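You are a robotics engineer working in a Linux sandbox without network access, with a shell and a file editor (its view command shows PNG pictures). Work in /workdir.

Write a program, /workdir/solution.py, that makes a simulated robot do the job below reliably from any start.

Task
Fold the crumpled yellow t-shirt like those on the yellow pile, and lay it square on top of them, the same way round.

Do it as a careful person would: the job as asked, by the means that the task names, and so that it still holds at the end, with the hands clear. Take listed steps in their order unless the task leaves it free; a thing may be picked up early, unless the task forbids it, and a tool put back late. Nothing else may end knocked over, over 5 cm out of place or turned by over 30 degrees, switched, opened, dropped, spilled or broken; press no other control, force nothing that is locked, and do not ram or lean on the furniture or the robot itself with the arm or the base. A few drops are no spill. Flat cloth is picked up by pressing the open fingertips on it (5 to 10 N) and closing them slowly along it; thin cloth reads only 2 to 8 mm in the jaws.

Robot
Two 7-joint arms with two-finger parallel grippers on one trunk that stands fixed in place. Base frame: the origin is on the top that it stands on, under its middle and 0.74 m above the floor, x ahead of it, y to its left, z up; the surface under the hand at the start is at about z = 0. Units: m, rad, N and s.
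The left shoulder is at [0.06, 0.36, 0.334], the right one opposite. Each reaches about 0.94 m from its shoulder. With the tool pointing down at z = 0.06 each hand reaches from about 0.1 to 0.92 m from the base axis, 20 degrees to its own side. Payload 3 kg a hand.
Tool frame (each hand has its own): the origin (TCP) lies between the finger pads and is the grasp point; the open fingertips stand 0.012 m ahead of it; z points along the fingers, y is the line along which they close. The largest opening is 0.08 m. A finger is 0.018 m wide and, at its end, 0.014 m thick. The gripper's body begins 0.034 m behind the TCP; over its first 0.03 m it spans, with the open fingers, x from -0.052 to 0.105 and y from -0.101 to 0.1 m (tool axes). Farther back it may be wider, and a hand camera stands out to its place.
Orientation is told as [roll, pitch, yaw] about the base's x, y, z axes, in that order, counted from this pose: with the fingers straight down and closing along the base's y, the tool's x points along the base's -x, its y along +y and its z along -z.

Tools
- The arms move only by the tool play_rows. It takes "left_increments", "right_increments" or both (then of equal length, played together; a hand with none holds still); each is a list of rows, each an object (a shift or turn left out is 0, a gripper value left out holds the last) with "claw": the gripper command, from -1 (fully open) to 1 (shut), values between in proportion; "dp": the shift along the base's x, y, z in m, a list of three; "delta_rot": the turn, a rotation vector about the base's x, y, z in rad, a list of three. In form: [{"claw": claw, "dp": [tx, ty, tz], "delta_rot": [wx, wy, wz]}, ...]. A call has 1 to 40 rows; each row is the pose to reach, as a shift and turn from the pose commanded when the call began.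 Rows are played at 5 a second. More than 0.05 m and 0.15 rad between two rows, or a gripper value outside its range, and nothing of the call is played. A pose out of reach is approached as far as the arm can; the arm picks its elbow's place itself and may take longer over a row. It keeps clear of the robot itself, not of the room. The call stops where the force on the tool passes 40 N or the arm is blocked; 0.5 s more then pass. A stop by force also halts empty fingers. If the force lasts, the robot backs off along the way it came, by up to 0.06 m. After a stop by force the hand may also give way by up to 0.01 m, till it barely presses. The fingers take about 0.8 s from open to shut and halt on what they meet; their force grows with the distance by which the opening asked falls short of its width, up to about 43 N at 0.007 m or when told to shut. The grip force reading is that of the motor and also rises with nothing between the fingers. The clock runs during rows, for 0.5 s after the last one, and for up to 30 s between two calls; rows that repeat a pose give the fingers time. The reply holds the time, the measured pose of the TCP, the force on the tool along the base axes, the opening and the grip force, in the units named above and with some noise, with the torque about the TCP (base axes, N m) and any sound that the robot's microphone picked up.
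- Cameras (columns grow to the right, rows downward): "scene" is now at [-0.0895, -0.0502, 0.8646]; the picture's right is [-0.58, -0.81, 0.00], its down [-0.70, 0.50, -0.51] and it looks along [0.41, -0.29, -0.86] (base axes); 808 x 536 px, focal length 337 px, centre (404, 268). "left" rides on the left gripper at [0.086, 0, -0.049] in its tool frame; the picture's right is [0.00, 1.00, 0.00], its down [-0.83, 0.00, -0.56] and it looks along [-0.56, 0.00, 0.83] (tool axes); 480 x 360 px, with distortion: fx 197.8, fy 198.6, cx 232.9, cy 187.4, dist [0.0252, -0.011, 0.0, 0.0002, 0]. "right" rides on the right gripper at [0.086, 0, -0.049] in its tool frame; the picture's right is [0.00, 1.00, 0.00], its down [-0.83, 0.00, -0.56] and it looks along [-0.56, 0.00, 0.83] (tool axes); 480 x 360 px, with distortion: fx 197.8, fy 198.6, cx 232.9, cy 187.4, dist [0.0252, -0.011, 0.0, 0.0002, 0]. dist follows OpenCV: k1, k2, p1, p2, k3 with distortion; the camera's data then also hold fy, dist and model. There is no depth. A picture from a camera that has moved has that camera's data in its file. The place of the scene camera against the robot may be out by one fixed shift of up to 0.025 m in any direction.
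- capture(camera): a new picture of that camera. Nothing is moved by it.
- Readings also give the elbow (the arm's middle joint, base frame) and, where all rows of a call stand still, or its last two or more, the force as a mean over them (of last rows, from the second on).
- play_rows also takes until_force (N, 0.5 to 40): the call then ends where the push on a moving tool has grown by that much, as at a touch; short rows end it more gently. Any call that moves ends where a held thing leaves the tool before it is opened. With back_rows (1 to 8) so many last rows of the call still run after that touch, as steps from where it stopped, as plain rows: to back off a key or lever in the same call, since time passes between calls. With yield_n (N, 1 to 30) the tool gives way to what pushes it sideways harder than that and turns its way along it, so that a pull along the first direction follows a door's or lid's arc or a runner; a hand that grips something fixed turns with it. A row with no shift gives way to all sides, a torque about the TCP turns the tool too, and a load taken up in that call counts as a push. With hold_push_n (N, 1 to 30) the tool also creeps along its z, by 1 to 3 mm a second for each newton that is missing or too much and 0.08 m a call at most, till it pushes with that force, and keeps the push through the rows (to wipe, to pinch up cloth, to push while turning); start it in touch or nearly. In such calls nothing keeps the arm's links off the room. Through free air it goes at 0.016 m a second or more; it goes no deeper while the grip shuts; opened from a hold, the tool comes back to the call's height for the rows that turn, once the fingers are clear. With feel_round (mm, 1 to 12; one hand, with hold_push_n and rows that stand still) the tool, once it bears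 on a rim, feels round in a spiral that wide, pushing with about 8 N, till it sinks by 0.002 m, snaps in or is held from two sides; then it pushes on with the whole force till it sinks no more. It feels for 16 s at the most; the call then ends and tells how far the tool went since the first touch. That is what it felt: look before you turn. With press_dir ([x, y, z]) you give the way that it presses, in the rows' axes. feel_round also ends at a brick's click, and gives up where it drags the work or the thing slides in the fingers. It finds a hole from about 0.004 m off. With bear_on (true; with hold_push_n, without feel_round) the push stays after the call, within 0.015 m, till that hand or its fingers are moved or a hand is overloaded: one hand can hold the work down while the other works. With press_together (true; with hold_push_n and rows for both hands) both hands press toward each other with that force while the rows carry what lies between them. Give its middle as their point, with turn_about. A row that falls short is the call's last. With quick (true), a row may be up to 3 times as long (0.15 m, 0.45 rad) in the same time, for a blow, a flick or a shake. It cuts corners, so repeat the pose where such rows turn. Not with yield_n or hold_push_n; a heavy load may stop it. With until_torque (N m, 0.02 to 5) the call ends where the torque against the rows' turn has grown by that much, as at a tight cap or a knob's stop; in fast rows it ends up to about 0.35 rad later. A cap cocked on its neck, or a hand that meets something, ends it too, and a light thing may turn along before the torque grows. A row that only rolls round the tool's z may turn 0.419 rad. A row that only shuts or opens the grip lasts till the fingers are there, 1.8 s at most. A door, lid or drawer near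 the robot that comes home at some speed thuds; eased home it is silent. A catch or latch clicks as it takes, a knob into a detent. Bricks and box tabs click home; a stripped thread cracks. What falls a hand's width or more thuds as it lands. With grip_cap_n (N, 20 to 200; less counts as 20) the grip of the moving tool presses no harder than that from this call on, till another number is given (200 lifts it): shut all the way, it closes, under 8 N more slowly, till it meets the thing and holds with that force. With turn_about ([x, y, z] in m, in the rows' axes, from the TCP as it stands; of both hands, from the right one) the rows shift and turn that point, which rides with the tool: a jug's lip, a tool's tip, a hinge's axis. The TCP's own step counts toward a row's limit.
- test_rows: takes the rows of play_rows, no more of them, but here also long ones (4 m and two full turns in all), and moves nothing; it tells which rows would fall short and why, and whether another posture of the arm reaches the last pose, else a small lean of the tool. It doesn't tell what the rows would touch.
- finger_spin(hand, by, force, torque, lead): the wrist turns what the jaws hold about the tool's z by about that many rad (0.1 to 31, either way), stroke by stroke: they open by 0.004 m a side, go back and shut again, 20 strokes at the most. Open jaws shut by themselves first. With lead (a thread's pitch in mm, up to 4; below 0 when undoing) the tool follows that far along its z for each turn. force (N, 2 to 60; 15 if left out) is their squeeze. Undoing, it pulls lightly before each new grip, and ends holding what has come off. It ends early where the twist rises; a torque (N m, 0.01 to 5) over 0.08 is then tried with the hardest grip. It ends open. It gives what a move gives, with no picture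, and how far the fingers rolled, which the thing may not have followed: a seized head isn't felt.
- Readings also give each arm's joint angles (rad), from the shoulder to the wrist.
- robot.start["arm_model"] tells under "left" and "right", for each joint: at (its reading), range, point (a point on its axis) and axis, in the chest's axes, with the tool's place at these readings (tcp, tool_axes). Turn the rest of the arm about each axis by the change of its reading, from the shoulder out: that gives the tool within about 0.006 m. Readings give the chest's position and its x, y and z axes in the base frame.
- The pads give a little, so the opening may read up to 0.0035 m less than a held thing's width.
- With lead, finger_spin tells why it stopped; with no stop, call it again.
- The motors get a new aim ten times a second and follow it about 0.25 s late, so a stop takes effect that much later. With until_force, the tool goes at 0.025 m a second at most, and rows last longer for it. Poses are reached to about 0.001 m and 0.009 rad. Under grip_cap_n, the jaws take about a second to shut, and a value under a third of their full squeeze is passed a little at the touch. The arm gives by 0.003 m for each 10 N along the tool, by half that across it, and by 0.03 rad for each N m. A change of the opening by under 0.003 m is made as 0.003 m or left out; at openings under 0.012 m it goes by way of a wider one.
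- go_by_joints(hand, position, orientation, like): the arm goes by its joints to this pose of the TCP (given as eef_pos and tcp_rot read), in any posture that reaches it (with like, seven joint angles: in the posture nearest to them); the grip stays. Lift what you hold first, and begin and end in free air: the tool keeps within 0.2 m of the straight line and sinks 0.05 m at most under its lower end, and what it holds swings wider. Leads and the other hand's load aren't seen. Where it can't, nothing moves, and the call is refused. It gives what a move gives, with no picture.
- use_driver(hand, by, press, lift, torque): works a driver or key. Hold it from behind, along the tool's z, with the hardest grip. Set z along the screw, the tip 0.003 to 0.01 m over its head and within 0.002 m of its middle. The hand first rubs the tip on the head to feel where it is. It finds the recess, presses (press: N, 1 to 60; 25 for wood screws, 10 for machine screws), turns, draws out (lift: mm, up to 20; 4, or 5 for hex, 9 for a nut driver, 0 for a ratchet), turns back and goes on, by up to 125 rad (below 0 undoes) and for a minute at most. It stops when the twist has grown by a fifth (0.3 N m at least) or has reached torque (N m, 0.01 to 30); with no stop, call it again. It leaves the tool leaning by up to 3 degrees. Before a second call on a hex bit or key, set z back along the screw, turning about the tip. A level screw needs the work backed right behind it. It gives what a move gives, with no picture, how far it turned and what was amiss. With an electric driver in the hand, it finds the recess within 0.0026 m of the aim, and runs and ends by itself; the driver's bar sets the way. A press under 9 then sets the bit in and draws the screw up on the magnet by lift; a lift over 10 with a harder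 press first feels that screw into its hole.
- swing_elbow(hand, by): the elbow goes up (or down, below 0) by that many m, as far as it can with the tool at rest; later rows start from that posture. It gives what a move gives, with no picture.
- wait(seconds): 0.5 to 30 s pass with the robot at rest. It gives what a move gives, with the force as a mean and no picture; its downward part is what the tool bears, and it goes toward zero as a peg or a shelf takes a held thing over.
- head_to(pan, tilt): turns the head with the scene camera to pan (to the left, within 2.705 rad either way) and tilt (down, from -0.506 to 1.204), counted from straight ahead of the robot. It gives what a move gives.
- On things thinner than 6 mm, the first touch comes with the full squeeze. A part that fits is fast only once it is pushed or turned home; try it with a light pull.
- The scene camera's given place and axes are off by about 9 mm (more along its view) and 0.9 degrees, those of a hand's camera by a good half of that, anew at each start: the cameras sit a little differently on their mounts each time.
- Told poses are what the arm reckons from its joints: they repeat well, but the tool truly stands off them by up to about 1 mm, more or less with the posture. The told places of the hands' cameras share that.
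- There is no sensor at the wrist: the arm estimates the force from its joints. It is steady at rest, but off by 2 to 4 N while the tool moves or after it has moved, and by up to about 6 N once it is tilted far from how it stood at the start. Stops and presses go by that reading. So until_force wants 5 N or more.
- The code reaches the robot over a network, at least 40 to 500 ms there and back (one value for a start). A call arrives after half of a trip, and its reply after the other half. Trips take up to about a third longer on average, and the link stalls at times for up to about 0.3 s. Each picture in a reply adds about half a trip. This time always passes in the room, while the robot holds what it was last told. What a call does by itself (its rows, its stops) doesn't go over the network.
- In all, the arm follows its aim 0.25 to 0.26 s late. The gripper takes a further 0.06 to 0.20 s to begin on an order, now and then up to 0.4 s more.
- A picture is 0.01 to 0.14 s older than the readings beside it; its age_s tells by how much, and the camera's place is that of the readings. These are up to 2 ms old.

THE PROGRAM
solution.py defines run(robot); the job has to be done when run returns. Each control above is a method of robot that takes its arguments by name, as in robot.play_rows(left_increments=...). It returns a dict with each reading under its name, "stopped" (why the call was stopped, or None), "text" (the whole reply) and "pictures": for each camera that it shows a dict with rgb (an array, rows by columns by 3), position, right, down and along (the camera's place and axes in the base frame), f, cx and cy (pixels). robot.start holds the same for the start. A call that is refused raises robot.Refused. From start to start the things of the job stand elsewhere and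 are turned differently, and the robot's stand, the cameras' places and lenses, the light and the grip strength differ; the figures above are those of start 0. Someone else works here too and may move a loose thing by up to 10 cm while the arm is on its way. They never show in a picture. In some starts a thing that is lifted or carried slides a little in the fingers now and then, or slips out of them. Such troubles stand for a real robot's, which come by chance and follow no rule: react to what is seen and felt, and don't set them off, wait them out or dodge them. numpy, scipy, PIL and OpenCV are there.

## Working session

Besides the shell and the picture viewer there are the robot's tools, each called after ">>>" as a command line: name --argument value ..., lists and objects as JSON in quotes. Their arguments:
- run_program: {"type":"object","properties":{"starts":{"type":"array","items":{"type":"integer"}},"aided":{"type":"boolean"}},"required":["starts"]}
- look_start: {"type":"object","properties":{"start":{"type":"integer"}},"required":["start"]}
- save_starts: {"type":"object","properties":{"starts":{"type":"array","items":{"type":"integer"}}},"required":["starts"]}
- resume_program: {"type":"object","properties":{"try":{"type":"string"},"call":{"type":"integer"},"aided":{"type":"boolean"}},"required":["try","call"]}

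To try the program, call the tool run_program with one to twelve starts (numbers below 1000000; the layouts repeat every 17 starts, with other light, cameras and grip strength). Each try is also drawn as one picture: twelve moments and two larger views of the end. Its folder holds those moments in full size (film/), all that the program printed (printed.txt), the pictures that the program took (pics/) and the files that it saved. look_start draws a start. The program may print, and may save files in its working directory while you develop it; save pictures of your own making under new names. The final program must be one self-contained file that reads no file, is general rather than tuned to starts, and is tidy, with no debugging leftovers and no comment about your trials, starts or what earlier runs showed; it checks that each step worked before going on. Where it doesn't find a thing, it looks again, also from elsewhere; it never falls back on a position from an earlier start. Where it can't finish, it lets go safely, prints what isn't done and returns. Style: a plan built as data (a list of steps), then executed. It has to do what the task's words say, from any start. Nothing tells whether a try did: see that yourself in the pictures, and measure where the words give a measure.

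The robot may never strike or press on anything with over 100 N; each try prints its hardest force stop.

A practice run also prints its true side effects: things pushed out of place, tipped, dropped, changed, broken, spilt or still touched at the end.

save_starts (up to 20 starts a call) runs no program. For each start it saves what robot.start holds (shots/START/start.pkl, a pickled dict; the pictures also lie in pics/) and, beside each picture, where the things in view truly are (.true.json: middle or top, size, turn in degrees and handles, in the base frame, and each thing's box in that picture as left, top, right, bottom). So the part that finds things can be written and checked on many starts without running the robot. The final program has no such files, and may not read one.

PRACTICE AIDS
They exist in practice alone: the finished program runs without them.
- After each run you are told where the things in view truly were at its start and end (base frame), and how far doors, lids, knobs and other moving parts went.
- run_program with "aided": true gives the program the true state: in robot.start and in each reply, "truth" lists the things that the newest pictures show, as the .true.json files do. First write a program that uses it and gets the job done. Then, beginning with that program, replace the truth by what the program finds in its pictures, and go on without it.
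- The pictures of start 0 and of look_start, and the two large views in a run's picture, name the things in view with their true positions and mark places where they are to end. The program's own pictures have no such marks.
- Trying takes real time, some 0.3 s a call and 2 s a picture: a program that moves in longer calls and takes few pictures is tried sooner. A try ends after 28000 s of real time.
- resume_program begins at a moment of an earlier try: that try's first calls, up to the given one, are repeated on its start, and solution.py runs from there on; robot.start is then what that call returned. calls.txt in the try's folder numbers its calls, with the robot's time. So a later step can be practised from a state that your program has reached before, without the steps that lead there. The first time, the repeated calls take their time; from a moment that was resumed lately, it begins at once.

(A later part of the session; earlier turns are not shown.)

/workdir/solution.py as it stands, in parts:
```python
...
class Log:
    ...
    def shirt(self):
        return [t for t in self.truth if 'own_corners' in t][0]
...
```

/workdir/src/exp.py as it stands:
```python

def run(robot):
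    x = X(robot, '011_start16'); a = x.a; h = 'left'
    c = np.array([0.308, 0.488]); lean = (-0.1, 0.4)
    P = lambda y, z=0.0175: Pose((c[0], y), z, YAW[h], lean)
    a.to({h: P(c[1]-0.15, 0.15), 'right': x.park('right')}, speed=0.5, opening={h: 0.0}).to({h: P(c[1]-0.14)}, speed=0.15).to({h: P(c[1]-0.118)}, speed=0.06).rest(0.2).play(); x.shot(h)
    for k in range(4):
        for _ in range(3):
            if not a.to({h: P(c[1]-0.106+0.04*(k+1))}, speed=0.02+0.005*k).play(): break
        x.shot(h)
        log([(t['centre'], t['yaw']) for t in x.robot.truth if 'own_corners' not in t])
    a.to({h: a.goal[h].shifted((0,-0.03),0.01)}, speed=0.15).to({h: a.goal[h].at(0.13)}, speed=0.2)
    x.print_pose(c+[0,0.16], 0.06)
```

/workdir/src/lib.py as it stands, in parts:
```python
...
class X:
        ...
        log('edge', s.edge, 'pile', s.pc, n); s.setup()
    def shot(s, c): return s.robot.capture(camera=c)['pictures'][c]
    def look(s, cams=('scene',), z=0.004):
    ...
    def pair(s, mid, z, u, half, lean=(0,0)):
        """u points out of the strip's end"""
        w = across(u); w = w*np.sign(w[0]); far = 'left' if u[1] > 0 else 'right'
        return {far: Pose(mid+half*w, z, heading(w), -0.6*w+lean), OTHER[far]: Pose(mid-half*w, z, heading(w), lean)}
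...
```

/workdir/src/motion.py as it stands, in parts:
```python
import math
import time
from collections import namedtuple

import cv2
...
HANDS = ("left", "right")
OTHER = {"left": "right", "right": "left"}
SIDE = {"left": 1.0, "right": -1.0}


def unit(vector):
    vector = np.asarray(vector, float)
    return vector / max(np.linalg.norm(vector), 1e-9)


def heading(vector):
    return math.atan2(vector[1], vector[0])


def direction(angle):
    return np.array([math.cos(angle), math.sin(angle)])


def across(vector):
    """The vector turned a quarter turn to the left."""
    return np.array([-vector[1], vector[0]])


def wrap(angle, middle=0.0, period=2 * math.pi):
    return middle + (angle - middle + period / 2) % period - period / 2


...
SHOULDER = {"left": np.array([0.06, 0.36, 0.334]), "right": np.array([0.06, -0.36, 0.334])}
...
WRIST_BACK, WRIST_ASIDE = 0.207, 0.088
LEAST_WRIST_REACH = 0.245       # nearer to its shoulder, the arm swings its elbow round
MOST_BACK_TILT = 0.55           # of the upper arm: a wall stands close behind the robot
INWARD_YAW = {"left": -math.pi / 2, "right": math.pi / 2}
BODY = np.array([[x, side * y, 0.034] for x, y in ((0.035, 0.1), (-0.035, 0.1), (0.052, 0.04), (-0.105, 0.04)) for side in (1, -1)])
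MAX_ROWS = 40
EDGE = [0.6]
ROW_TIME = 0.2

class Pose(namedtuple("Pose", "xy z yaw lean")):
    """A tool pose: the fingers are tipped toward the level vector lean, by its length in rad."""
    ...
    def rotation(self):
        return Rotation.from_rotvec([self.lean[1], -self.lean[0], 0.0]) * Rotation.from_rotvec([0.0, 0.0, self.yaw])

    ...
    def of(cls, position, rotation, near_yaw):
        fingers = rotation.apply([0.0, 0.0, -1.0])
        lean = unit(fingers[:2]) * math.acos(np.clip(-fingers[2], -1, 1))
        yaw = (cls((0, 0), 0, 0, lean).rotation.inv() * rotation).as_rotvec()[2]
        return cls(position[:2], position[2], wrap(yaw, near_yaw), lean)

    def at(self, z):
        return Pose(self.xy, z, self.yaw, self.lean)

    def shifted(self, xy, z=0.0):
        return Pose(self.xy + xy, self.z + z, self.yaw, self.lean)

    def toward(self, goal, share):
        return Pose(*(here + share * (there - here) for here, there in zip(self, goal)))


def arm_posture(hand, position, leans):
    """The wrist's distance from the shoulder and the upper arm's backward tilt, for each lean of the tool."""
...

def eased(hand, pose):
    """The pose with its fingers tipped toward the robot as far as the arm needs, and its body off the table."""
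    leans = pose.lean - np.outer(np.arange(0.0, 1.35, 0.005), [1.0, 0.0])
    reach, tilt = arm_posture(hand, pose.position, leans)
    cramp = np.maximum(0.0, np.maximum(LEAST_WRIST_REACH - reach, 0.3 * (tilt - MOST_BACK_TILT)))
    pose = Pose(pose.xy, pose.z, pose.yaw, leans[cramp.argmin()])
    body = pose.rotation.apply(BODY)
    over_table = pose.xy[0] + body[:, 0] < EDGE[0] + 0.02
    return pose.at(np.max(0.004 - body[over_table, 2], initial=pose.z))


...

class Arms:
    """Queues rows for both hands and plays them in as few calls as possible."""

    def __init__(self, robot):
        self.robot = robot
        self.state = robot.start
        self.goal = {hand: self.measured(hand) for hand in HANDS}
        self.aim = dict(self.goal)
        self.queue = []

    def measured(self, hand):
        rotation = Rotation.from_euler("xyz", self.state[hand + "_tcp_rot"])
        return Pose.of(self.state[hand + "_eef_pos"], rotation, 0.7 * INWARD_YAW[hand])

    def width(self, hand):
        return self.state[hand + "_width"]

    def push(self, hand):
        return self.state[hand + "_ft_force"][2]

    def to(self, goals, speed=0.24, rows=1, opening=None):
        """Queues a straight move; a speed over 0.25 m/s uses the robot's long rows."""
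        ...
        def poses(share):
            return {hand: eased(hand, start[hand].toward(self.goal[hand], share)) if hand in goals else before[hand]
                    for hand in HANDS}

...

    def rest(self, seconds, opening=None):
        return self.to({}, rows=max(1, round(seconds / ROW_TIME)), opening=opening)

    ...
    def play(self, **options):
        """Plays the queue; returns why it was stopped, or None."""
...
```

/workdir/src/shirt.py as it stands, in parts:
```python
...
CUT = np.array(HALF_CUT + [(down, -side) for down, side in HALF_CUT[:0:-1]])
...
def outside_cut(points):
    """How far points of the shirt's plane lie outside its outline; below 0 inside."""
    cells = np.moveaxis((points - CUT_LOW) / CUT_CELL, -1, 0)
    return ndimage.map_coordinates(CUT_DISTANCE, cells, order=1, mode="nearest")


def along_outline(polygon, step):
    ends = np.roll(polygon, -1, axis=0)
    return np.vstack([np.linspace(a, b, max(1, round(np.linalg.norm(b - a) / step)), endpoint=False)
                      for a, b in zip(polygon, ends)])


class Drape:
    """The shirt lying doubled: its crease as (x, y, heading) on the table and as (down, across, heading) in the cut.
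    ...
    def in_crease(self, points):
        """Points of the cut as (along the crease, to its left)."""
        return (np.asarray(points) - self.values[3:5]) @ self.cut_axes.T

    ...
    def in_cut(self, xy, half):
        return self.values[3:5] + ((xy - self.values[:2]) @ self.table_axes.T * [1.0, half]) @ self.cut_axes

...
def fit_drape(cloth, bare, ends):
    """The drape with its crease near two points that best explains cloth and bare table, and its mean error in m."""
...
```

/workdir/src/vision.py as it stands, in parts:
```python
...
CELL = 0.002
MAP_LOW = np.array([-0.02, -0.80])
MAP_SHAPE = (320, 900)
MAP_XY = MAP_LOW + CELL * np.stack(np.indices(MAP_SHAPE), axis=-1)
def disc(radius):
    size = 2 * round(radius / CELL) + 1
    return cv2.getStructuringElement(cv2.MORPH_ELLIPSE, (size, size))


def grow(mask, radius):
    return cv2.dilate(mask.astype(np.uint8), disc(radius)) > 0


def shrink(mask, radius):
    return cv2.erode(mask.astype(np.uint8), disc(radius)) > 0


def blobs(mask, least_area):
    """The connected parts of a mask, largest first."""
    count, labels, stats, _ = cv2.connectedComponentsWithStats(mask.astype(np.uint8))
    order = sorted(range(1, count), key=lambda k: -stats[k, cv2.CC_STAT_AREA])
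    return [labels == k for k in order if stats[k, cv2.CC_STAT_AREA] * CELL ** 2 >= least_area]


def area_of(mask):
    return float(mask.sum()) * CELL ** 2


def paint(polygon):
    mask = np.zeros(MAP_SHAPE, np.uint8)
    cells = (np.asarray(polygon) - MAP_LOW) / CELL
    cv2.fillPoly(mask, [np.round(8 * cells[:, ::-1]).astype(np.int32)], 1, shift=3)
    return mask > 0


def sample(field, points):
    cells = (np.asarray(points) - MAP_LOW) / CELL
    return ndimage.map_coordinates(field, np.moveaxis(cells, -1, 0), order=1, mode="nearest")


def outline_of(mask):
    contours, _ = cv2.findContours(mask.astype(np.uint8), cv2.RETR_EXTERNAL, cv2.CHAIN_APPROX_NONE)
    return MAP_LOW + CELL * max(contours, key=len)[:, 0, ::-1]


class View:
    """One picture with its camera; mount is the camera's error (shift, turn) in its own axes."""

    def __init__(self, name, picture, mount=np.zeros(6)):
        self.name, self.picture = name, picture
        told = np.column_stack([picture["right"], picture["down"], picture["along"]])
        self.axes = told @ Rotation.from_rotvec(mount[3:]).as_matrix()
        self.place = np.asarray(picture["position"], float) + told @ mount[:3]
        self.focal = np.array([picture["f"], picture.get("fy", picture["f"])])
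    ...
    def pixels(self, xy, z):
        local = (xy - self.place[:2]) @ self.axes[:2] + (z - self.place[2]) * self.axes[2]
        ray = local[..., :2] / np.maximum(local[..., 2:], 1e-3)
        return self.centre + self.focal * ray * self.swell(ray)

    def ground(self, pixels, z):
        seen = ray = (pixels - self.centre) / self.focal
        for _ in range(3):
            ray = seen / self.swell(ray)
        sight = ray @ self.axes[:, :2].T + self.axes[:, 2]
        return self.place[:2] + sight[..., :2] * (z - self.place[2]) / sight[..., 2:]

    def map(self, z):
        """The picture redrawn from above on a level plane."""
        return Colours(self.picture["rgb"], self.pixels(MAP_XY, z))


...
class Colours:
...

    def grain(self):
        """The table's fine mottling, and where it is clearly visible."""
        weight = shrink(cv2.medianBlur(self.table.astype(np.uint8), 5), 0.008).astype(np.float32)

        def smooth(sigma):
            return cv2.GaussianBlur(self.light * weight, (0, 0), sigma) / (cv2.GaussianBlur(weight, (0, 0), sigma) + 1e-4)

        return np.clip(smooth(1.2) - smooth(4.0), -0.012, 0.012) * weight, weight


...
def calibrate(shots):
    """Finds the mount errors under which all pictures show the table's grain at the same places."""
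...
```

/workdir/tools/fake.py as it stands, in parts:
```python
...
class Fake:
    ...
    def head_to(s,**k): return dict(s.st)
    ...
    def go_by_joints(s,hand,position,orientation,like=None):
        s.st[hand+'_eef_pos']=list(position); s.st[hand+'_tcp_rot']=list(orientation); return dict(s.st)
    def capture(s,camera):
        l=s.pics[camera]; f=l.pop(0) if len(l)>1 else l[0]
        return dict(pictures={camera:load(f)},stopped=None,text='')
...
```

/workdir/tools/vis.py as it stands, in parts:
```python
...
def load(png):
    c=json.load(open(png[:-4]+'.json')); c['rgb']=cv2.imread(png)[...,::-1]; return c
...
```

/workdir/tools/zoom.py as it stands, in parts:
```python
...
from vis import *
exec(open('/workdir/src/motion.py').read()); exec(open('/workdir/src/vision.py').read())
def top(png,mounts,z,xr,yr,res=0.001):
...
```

View /workdir/pics/o.png

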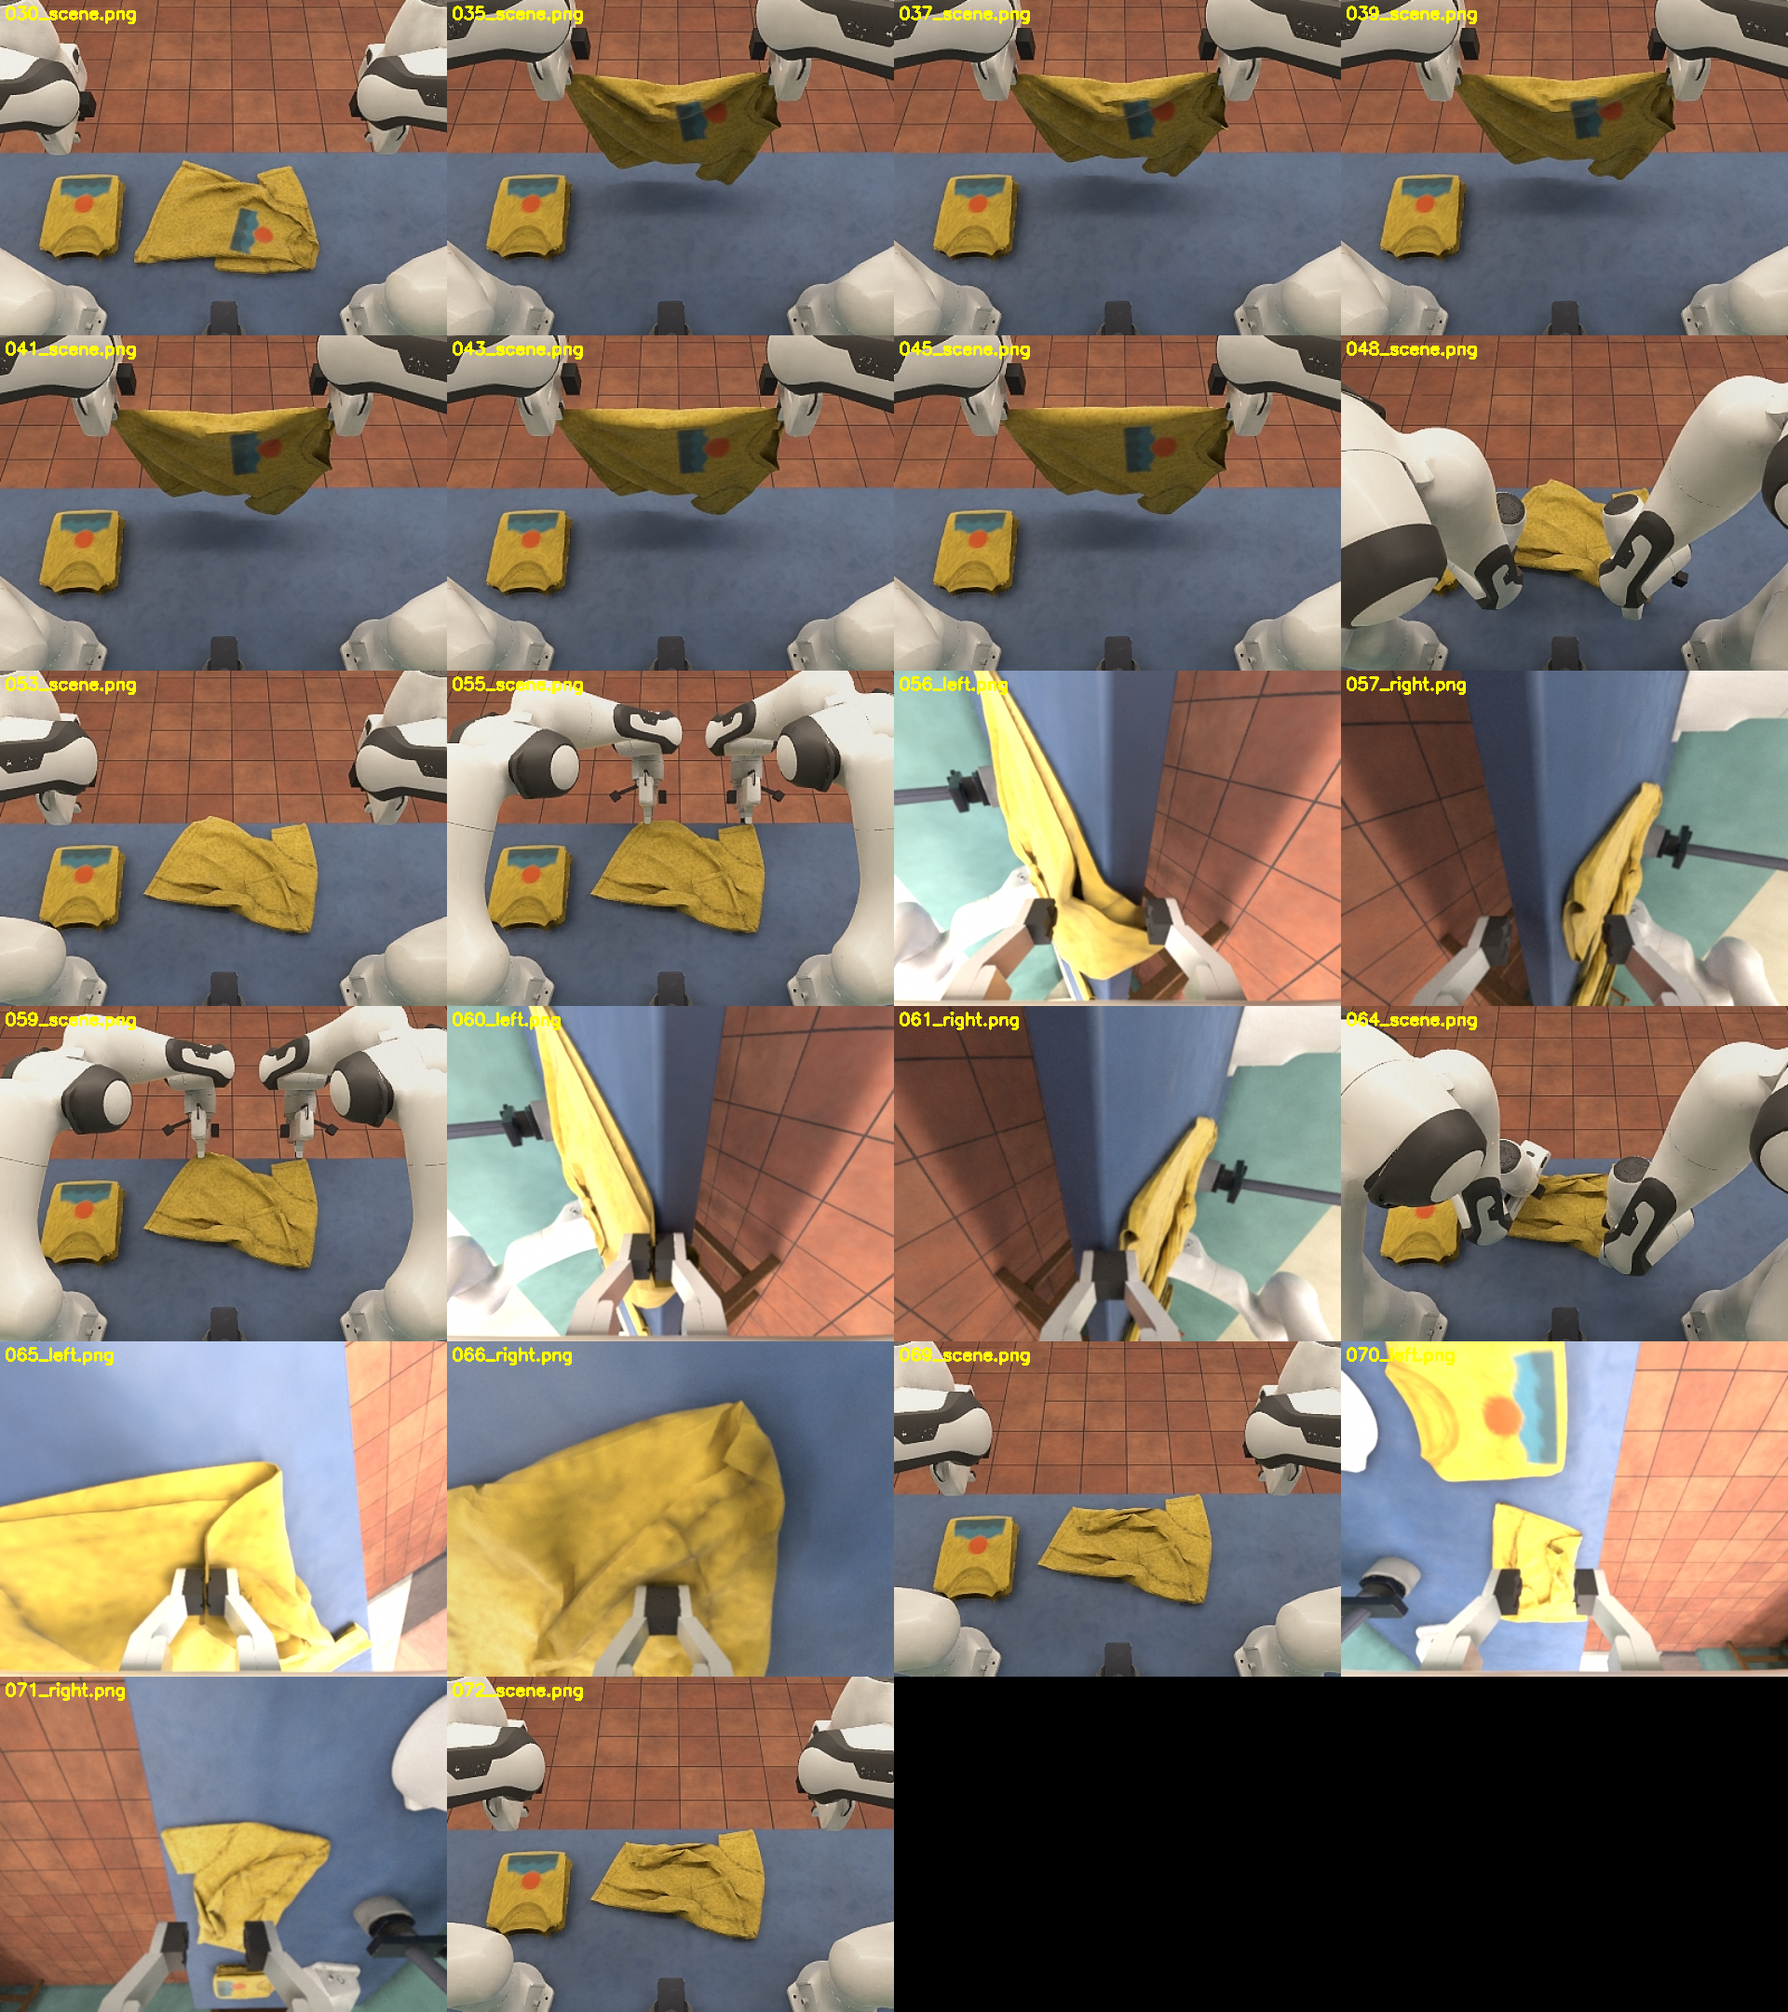

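```bash
cd /workdir && mkdir -p old && cp -r src old/src_exp && rm src/lib.py src/lib_old.py src/exp.py src/exp_two.py && python3 - <<'E'
import re
p='/workdir/src/motion.py'; s=open(p).read()
s=s.replace('''import math
import time
from collections import namedtuple
''','''"""Opens out a crumpled t-shirt, folds it like those on the pile and lays it on top of them."""

import math
from collections import Counter, namedtuple
''')
s=s.replace('''SIDE = {"left": 1.0, "right": -1.0}

''','''SIDE = {"left": 1.0, "right": -1.0}
OUTWARD = np.array([1.0, 0.0])


class Setback(Exception):
    """Something isn't as the plan needs it."""


def require(condition, trouble):
    if not condition:
        raise Setback(trouble)


def hand_at(y):
    return "left" if y > 0 else "right"

''')
s=s.replace('''LEAST_WRIST_REACH = 0.245       # nearer to its shoulder, the arm swings its elbow round
''','''LEAST_WRIST_REACH = 0.245       # nearer to its shoulder, the arm swings its elbow round
MOST_WRIST_REACH = 0.70
''')
s=s.replace('''BODY = np.array([[x, side * y, 0.034] for x, y in ((0.035, 0.1), (-0.035, 0.1), (0.052, 0.04), (-0.105, 0.04)) for side in (1, -1)])
MAX_ROWS = 40
EDGE = [0.6]
''','''GRIPPER_BODY = np.array([[x, side * y, 0.034] for side in (1, -1)
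                         for x, y in ((0.035, 0.1), (-0.035, 0.1), (0.052, 0.04), (-0.105, 0.04))])
HELD_WIDTHS = (0.0006, 0.02)    # what shut jaws read with cloth between them
MAX_ROWS = 40
''')
a=s.index('def eased(hand, pose):'); b=s.index('class Arms:')
s=s[:a]+'''def easiest(hand, position, leans):
    """The index of the first lean that suits the arm best."""
    reach, tilt = arm_posture(hand, position, leans)
    strain = np.max([0.0 * reach, LEAST_WRIST_REACH - reach, reach - MOST_WRIST_REACH, 0.3 * (tilt - MOST_BACK_TILT)], axis=0)
    return int(strain.argmin())


def eased(hand, pose):
    """The pose with its fingers tipped toward the robot as far as a cramped arm needs."""
    leans = pose.lean - np.outer(np.arange(0.0, 1.35, 0.005), OUTWARD)
    if arm_posture(hand, pose.position, leans[:1])[0][0] > MOST_WRIST_REACH:
        return pose
    return Pose(pose.xy, pose.z, pose.yaw, leans[easiest(hand, pose.position, leans)])


def with_tips_at(hand, pose, z, gap):
    """The pose raised or lowered till the lowest corner of its open fingertips is at height z."""
    corners = [[x, y, -0.012] for x in (0.009, -0.009) for y in (gap / 2 + 0.007, -gap / 2 - 0.007)]
    return pose.at(z - eased(hand, pose.at(z + 0.015)).rotation.apply(corners)[:, 2].min())


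'''+s[b:]
s=s.replace('''        self.state = robot.start
        self.goal = {hand: self.measured(hand) for hand in HANDS}
        self.aim = dict(self.goal)
        self.queue = []

''','''        self.state = robot.start
        self.table_edge = math.inf
        self.forget()

    def forget(self):
        """Drops the queue and goes on from where the hands are."""
        self.goal = {hand: self.measured(hand) for hand in HANDS}
        self.aim = dict(self.goal)
        self.queue = []

''')
s=s.replace('''    def width(self, hand):
        return self.state[hand + "_width"]

    def push(self, hand):
        return self.state[hand + "_ft_force"][2]
''','''    def holds(self, hand):
        return HELD_WIDTHS[0] < self.state[hand + "_width"] < HELD_WIDTHS[1]

    def fitted(self, hand, pose):
        """The pose as the arm can take it, with the gripper's body off the table."""
        pose = eased(hand, pose)
        body = pose.rotation.apply(GRIPPER_BODY)
        over_table = pose.xy[0] + body[:, 0] < self.table_edge + 0.02
        return pose.at(np.max(0.004 - body[over_table, 2], initial=pose.z))
''')
s=s.replace('''            return {hand: eased(hand, start[hand].toward(self.goal[hand], share)) if hand in goals else before[hand]
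                    for hand in HANDS}''','''            return {hand: self.fitted(hand, start[hand].toward(self.goal[hand], share)) if hand in goals else before[hand]
                    for hand in HANDS}''')
s=s.replace('''    def rest(self, seconds, opening=None):''','''    def by(self, hands, xy=(0.0, 0.0), z=0.0, **how):
        return self.to({hand: self.goal[hand].shifted(xy, z) for hand in hands}, **how)

    def rest(self, seconds, opening=None):''')
s=s.rstrip('\n')+'''

    def go(self, holding=()):
        """Plays the queue, which has to run to its end with cloth still in the holding hands."""
        trouble = self.play()
        require(not trouble, trouble)
        require(all(self.holds(hand) for hand in holding), "the cloth slipped out of the fingers")

    def shut(self, hands, gap):
        """Shuts the jaws, going on where the push on the table halts them; tells whether they all hold cloth."""
        for _ in range(3):
            if not self.rest(0.2, dict.fromkeys(hands, gap / 2)).rest(0.2, dict.fromkeys(hands, 0.0)).play():
                break
        return all(self.holds(hand) for hand in hands)

    def unwind(self, hand):
        """Brings an elbow that has swung sideways back over its arm."""
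        angles = self.state[hand + "_joint angles"]
        if abs(angles[2]) > 0.2:
            like = [angles[0] + angles[2], angles[1], 0.0, angles[3], 0.0, angles[5], angles[6]]
            try:
                self.state = self.robot.go_by_joints(hand=hand, position=self.state[hand + "_eef_pos"],
                                                     orientation=self.state[hand + "_tcp_rot"], like=like)
            except self.robot.Refused:
                print("The %s arm keeps its posture." % hand)
'''
open(p,'w').write(s)

p='/workdir/src/vision.py'; s=open(p).read()
s=s.replace('''class View:''','''def tips_of(mask):
    """The outline of a mask, and how blunt it is at each point: 0.25 at a square corner, 0.5 on a straight edge."""
    outline, kernel = outline_of(mask), disc(0.03).astype(np.float32)
    return outline, sample(cv2.filter2D(mask.astype(np.float32), -1, kernel / kernel.sum()), outline)


def tip_axis(mask, tip):
    xy = MAP_XY[mask]
    return unit(tip - xy[np.linalg.norm(xy - tip, axis=1) < 0.04].mean(0))


def edge_near(mask, point, out, reach=0.04):
    """Where a line through the point leaves the mask in the direction out."""
    steps = np.arange(-reach, reach, 0.0005)
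    inside = sample(cv2.GaussianBlur(mask.astype(np.float32), (0, 0), 1.0), point + np.outer(steps, out)) > 0.5
    leaving = steps[:-1][inside[:-1] & ~inside[1:]]
    require(len(leaving), "an edge of the shirt isn't where it should be")
    return point + leaving[np.abs(leaving).argmin()] * out


class Frame(namedtuple("Frame", "centre axis length width")):
    """A level rectangle whose length lies along axis."""

    def point(self, along, aside=0.0):
        return self.centre + along * self.axis + aside * across(self.axis)

    def corners(self, margin=0.0):
        return np.array([self.point(along * (self.length / 2 + margin), aside * (self.width / 2 + margin))
                         for along, aside in ((1, 1), (1, -1), (-1, -1), (-1, 1))])

    def outside(self, points):
        """How far points lie outside; below 0 inside."""
        local = (points - self.centre) @ np.column_stack([self.axis, across(self.axis)])
        return (np.abs(local) - [self.length / 2, self.width / 2]).max(-1)


def fit_frame(mask, toward):
    """The rectangle that most of a mask's outline follows, with its axis near a given direction."""
    outline = outline_of(mask)
    centre, _, degrees = cv2.minAreaRect(outline.astype(np.float32))
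    angle = wrap(math.radians(degrees), heading(toward), math.pi / 2)
    sizes = [np.ptp(outline @ direction(angle + turn)) for turn in (0.0, math.pi / 2)]

    def frame_for(values):
        return Frame(values[:2], direction(values[2]), *values[3:])

    return frame_for(optimize.least_squares(lambda values: frame_for(values).outside(outline) + CELL / 2, [*centre, angle, *sizes],
                                            loss="soft_l1", f_scale=0.002, x_scale=[1, 1, 8, 1, 1]).x)


class View:''')
s=s.replace('''    def grain(self):''','''    def prints(self):
        """The middle of each whole sun that is printed on a shirt, with the direction from it to the sea below."""
        for sun in blobs(self.sun, 0.001):
            middle = MAP_XY[sun].mean(0)
            for sea in blobs(self.sea & grow(sun, 0.09), 0.002)[:1]:
                yield middle, unit(MAP_XY[sea].mean(0) - middle)

    def grain(self):''')
open(p,'w').write(s)
E
cat > src/job.py <<'E'


# ---------------------------------------------------------------- what the robot sees and knows

FOLDED_LENGTH, FOLDED_WIDTH, FOLDED_HEIGHT = 0.229, 0.189, 0.021
SUN_OFFSET = 0.026              # of the printed sun from a folded shirt's middle, away from the collar
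ALL_CAMERAS = ("scene",) + HANDS

Sight = namedtuple("Sight", "cloth bare printed")


class Job:
    """What the robot has found out so far, and its ways of looking."""

    def __init__(self, robot):
        self.robot, self.arms = robot, Arms(robot)
        self.mounts = None
        self.pile = self.pile_home = self.pile_top = self.pile_print = None
        self.sight = self.drape = self.frame = None
        self.on_pile = False
        self.openings = 0

    @property
    def edge(self):
        return self.arms.table_edge

    @property
    def near(self):
        """The hand on the pile's side."""
        return hand_at(self.pile.centre[1])

    def picture(self, camera):
        return self.robot.capture(camera=camera)["pictures"][camera]

    def view(self, camera):
        return View(camera, self.picture(camera), self.mounts[camera])

    def view_from_above(self, xy):
        hand = hand_at(xy[1])
        self.arms.to({hand: above(xy)}, speed=0.5).rest(0.4).go()
        return self.view(hand)

    def clear_hands(self):
        self.arms.to({hand: resting(hand) for hand in HANDS}, speed=0.5).go()
        for hand in HANDS:
            self.arms.unwind(hand)

    def glance(self, cameras, z):
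        """The cloth, the bare ground and the print that these cameras show beside the pile."""
        cloth, bare, printed = np.zeros((3,) + MAP_SHAPE, bool)
        for camera in cameras:
            view = self.view(camera)
            colours, corners = view.map(z), self.pile.corners(0.016)
            hidden = np.vstack([corners, view.ground(view.pixels(corners, self.pile_top), z)])
            beside = ~paint(cv2.convexHull(hidden.astype(np.float32))[:, 0])
            cloth |= beside & colours.cloth & grow(colours.yellow, 0.03)
            bare |= beside & (colours.table | colours.floor & (MAP_XY[..., 0] > self.edge - 0.01))
            printed |= beside & (colours.sun | colours.sea)
        return Sight(cloth, bare, printed)

    def look(self, cameras=("scene",), z=0.004):
        """Finds the loose shirt, taking its outline to lie at height z."""
        cloth, bare, printed = self.glance(cameras, z)
        filled = ndimage.binary_fill_holes(shrink(grow(cloth & ~bare, 0.004), 0.004))
        found = blobs(grow(shrink(filled, CELL), CELL), 0.004)
        require(found, "the shirt isn't in view")
        self.sight = Sight(found[0], bare & ~found[0], printed & shrink(found[0], 0.006))
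        return self.sight

    def confirm_unmoved(self):
        cloth, bare, _ = self.glance(("scene",), 0.004)
        changed = cloth & grow(self.sight.cloth, 0.1) & self.sight.bare | bare & self.sight.cloth
        require(area_of(shrink(changed, 0.008)) < 0.0003, "the shirt has been moved")

    def measure(self, toward, z):
        """Finds the rectangle of the partly folded shirt, and how far its outline strays out of it and into it."""
        cloth = self.look(z=z).cloth
        self.frame = fit_frame(cloth, toward)
        strays = self.frame.outside(outline_of(cloth))
        return self.frame, strays.max(), -strays.min()

    def measure_drape(self, ends):
        cloth, bare, _ = self.look()
        on_table = MAP_XY[..., 0] < self.edge - 0.006
        drape, error = fit_drape(cloth & (on_table | grow(cloth & on_table, 0.02)), bare & on_table, ends)
        self.drape = drape if error < 0.012 else None


def above(xy):
    """The pose from which a hand's camera looks straight down on a place."""
    return Pose(xy + 0.10 * OUTWARD, 0.30, 0.0, -0.55 * OUTWARD)


def resting(hand):
    return Pose((0.40, 0.30 * SIDE[hand]), 0.26, INWARD_YAW[hand])


def survey(job):
    arms = job.arms
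    job.robot.head_to(pan=0.0, tilt=1.1)
    arms.to({"left": above(np.array([0.34, 0.42])), "right": above(np.array([0.34, -0.22]))}, speed=0.5,
            opening=dict.fromkeys(HANDS, 0.08)).rest(0.4).go()
    shots = [(hand, job.picture(hand)) for hand in HANDS]
    arms.to({hand: resting(hand) for hand in HANDS}, speed=0.5).rest(0.4).go()
    shots += [(camera, job.picture(camera)) for camera in ALL_CAMERAS]
    job.mounts, agreeing = calibrate(shots)
    require(agreeing >= 10, "the cameras don't agree on the table")
    tables = blobs(shrink(View(*shots[2], job.mounts["scene"]).map(0.0).table, 0.004), 0.05)
    require(tables, "the table isn't in view")
    ahead = np.abs(MAP_XY[0, :, 1]) < 0.15
    arms.table_edge = float(np.median(np.where(tables[0], MAP_XY[..., 0], 0.0).max(0)[ahead])) + 0.004


# ---------------------------------------------------------------- the pile

WORK_ROOM = 0.34                # the folding needs the pile's middle at least this far aside
TWO_HAND_REACH = 0.53           # both hands reach over a pile whose middle is up to this far aside
LEAST_PILE_X = 0.29             # nearer to the robot, the hands can't lay the collar down


def folded_shirt(colours):
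    """The frame of a flat, folded shirt with its print up, and the print's own direction."""
    for sun, to_sea in colours.prints():
        frame = Frame(sun - SUN_OFFSET * to_sea, to_sea, FOLDED_LENGTH, FOLDED_WIDTH)
        if colours.cloth[paint(frame.corners(-0.025))].mean() > 0.93:
            cloth = blobs(ndimage.binary_fill_holes(colours.cloth & paint(frame.corners(0.04))), 0.0)[0]
            axis = fit_frame(cloth, to_sea).axis
            return frame._replace(centre=sun - SUN_OFFSET * axis, axis=axis), to_sea
    return None, None


def search_folded_shirt(job, z, places):
    for place in places:
        view = job.view_from_above(place)
        frame, to_sea = folded_shirt(view.map(z))
        if frame:
            return view, frame, to_sea
        job.clear_hands()
    raise Setback("no folded shirt is in view")


def round_pile(job):
    return [job.pile.centre + shift for shift in ((0.0, 0.0), (0.03, 0.1), (0.03, -0.1))]


def find_pile(job):
    """Finds the pile, and its height from where two views show its print."""
    places = [np.array([0.32, y]) for y in (0.45, 0.2, 0.7, -0.45, -0.2, -0.7)]
    first, rough, _ = search_folded_shirt(job, 2 * FOLDED_HEIGHT, places)
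    aside = math.copysign(0.12, first.place[1] - rough.centre[1])
    second = job.view_from_above(rough.centre - [0.0, aside])
    frames = {count * FOLDED_HEIGHT: [folded_shirt(view.map(count * FOLDED_HEIGHT))[0] for view in (first, second)]
              for count in range(1, 5)}
    apart = {top: np.linalg.norm(pair[0].centre - pair[1].centre) for top, pair in frames.items() if all(pair)}
    require(apart and min(apart.values()) < 0.008, "the pile's height can't be told")
    job.pile_top = min(apart, key=apart.get)
    job.pile = frames[job.pile_top][1]
    job.pile_home = None


def locate_pile(job):
    top = job.pile_top + (LAID_HEIGHT if job.on_pile else 0.0)
    _, frame, to_sea = search_folded_shirt(job, top, round_pile(job))
    job.pile = frame
    if not job.on_pile:
        job.pile_print = to_sea


def push_pile(job, goal):
    """Slides the pile along the table with a fingertip on its side, looking at it again after each push."""
    arms = job.arms
    for _ in range(4):
        shift = goal - job.pile.centre
        if abs(shift[1]) < 0.012:
            return
        job.pile_home = job.pile.centre if job.pile_home is None else job.pile_home
        way = np.array([0.0, np.sign(shift[1])])
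        shift[0] = np.clip(shift[0], -0.5 * abs(shift[1]), 0.5 * abs(shift[1]))
        touch = job.pile.centre - shift / abs(shift[1]) * FOLDED_WIDTH / 2 - 0.01 * way
        hand = OTHER[job.near] if way[1] * SIDE[job.near] > 0 and abs(touch[1] + shift[1]) < 0.32 else job.near
        start = Pose(touch, 0.0175, -way[1] * math.pi / 2, 0.5 * way)
        arms.to({hand: start.shifted(-0.045 * way, 0.14), OTHER[hand]: resting(OTHER[hand]).shifted((0.0, 0.2 * SIDE[OTHER[hand]]))},
                speed=0.5, opening={hand: 0.0})
        arms.to({hand: start.shifted(-0.04 * way)}, speed=0.15).to({hand: start.shifted(-0.016 * way)}, speed=0.06).go()
        for _ in range(4):
            if not arms.to({hand: start.shifted(shift)}, speed=0.025).play():
                break
        job.pile = job.pile._replace(centre=job.pile.centre + arms.goal[hand].xy - touch)
        arms.by([hand], -0.03 * way, 0.01, speed=0.15).by([hand], z=0.13, opening={hand: 0.08})
        if hand != job.near:
            job.clear_hands()
        locate_pile(job)
    raise Setback("the pile doesn't go where it is pushed")


def make_room(job):
    x, y = job.pile.centre
    if abs(y) < WORK_ROOM or x < LEAST_PILE_X:
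        locate_pile(job)
        forward = max(0.0, LEAST_PILE_X + 0.025 - x)
        push_pile(job, np.array([x + forward, math.copysign(max(WORK_ROOM + 0.03, abs(y) + 2 * forward), y)]))
    job.clear_hands()


def fetch_pile(job):
    locate_pile(job)
    x, y = job.pile.centre
    if abs(y) > TWO_HAND_REACH:
        push_pile(job, np.array([x, math.copysign(TWO_HAND_REACH - 0.03, y)]))
    job.clear_hands()


def return_pile(job):
    if job.pile_home is not None:
        locate_pile(job)
        push_pile(job, job.pile_home)


# ---------------------------------------------------------------- opening the shirt out

def pinch_pose(hand, xy, closing, near_yaw):
    """A pose over a point, with both fingertips equally high and closing along a direction."""
    aside = across(closing) * np.sign(across(closing) @ (SHOULDER[hand][:2] - xy))
    leans = np.outer(np.arange(0.0, 0.66, 0.01), aside)
    return Pose(xy, 0.10, wrap(heading(closing) - math.pi / 2, near_yaw, math.pi), leans[easiest(hand, np.append(xy, 0.02), leans)])


def pinch(job, poses, gap=0.04, tips_z=0.0005, confirm=True):
    """Presses the open fingertips on the cloth under these poses and shuts them along it."""
    arms = job.arms
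    arms.to(poses, speed=0.6, opening=dict.fromkeys(poses, gap))
    if confirm:
        arms.go()
        job.confirm_unmoved()
    low = {hand: with_tips_at(hand, pose, tips_z, gap) for hand, pose in poses.items()}
    arms.to({hand: pose.shifted((0.0, 0.0), 0.025) for hand, pose in low.items()}).rest(0.2)
    arms.to(low, speed=0.045).rest(0.2).play()
    require(arms.shut(list(poses), gap), "the fingers missed the cloth")


def pinch_tip(job, hand, tip, inset, **how):
    axis = tip_axis(job.sight.cloth, tip)
    pinch(job, {hand: pinch_pose(hand, tip - inset * axis, axis, 0.7 * INWARD_YAW[hand])}, **how)


def free_tips(job):
    """The shirt's outline and its bluntness where a hand can get at it."""
    outline, blunt = tips_of(job.sight.cloth & (MAP_XY[..., 0] < job.edge - 0.015))
    free = (outline[:, 0] > 0.13) & (job.pile.outside(outline) > 0.04)
    require(free.any(), "no corner of the shirt is within reach")
    return outline[free], blunt[free]


def take_off_pile(job):
    """Lifts the shirt off the pile and puts it down in front of the robot."""
    arms, hand = job.arms, job.near
    over = pinch_pose(hand, job.pile.point(0.04), job.pile.axis, INWARD_YAW[hand]).at(job.pile_top + 0.1)
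    arms.to({hand: over}, speed=0.5, opening={hand: 0.05}).to({hand: over.at(job.pile_top + 0.045)}, speed=0.2).rest(0.4).go()
    arms.to({hand: over.at(job.pile_top + 0.014)}, speed=0.05).play(until_force=6)
    arms.shut([hand], 0.05)
    job.on_pile = False
    put_down(job)


def find_shirt(job):
    for aside in (0.0, 0.25, -0.25):
        try:
            return job.look(ALL_CAMERAS if aside or not job.drape else ("scene",), 0.01)
        except Setback:
            job.arms.to({hand: resting(hand).shifted((0.0, 0.3 * SIDE[hand] if aside else 0.15 * SIDE[hand])) for hand in HANDS}, speed=0.5).go()
    return job.look(ALL_CAMERAS, 0.01)


def open_out(job):
    """Draws the shirt out by a corner, takes the corner farthest from it too, and drapes the shirt between them."""
    arms, near, far = job.arms, job.near, OTHER[job.near]
    if job.on_pile:
        take_off_pile(job)
    find_shirt(job)
    outline, blunt = free_tips(job)
    job.openings += 1
    if job.drape:
        tip, inset = outline[(outline[:, 0] - 0.3 * blunt).argmax()], 0.01
    else:
        tip, inset = outline[(blunt - 0.03 * (job.openings - 1) * np.cos(job.openings * 2.4 + np.arctan2(*(outline - outline.mean(0)).T))).argmin()], 0.005
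    job.drape = job.frame = None
    arms.to({near: resting(near).shifted((0.02, 0.15 * SIDE[near]))}, speed=0.6)
    pinch_tip(job, far, tip, inset, gap=0.05, tips_z=0.002)
    y, yaw = 0.155 * SIDE[near], INWARD_YAW[far]
    arms.to({far: arms.goal[far].at(0.15)}, speed=0.5).to({far: Pose((0.33, y), 0.56, yaw)}, speed=0.5).rest(0.4)
    arms.to({far: Pose((0.33, y), 0.47, yaw)}, speed=0.3)
    arms.to({far: Pose((job.edge - 0.125, y - 0.52 * SIDE[near]), 0.07, yaw), near: resting(near)}, speed=0.35).go([far])
    arms.unwind(near)
    job.look(("scene", near))
    outline, blunt = free_tips(job)
    tip = outline[(np.linalg.norm(outline - arms.aim[far].xy, axis=1) - 0.15 * blunt).argmax()]
    pinch_tip(job, near, tip, 0.004, confirm=False)
    spread(job, np.linalg.norm(arms.aim[near].position - arms.aim[far].position))


def spread(job, span):
    """Hangs the shirt between the hands and draws it in over the table's edge, so that it lies doubled and flat."""
    arms = job.arms

    def apart(inside, z, lean=0.0):
        return {hand: Pose((job.edge - inside, SIDE[hand] * span / 2), z, INWARD_YAW[hand], (0.0, SIDE[hand] * lean)) for hand in HANDS}

    arms.to({hand: arms.goal[hand].at(0.10) for hand in HANDS}, speed=0.4).to(apart(0.08, 0.38), speed=0.4).rest(0.6).go(HANDS)
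    arms.to(apart(-0.08, 0.33), speed=0.3).to(apart(-0.08, 0.05), speed=0.3).rest(0.4)
    arms.to(apart(0.13, 0.035), speed=0.15).to(apart(CREASE_DEPTH, 0.022, 0.3), speed=0.12).rest(0.2).go(HANDS)
    ends = [arms.aim[hand].xy for hand in HANDS]
    arms.rest(0.2, dict.fromkeys(HANDS, 0.04)).to({hand: arms.goal[hand].at(0.10) for hand in HANDS})
    job.clear_hands()
    job.measure_drape(ends)


def put_down(job):
    """Lets go, first bringing cloth that is held off the table back over it."""
    arms = job.arms
    arms.forget()
    holding = [hand for hand in HANDS if arms.holds(hand)]
    if any(arms.goal[hand].z > 0.035 or arms.goal[hand].xy[0] > job.edge for hand in holding):
        middle = np.mean([arms.goal[hand].xy for hand in holding], axis=0)
        sides = {hand: SIDE[hand] * max(0.1, np.linalg.norm(arms.goal[hand].xy - middle)) for hand in holding}
        idle = {hand: resting(hand).shifted((0.0, 0.25 * SIDE[hand])) for hand in HANDS if hand not in holding}
        arms.by(HANDS, z=0.05, speed=0.15).to(idle, speed=0.5).play()
        arms.to({hand: arms.goal[hand].at(0.42) for hand in holding}).play()
        for inside, z in ((0.1, 0.42), (0.12, 0.25), (0.24, 0.05)):
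            arms.to({hand: Pose((job.edge - inside, y), z, INWARD_YAW[hand]) for hand, y in sides.items()}).rest(0.2).play()
        job.drape = job.frame = None
    arms.rest(0.4, dict.fromkeys(HANDS, 0.05)).play()
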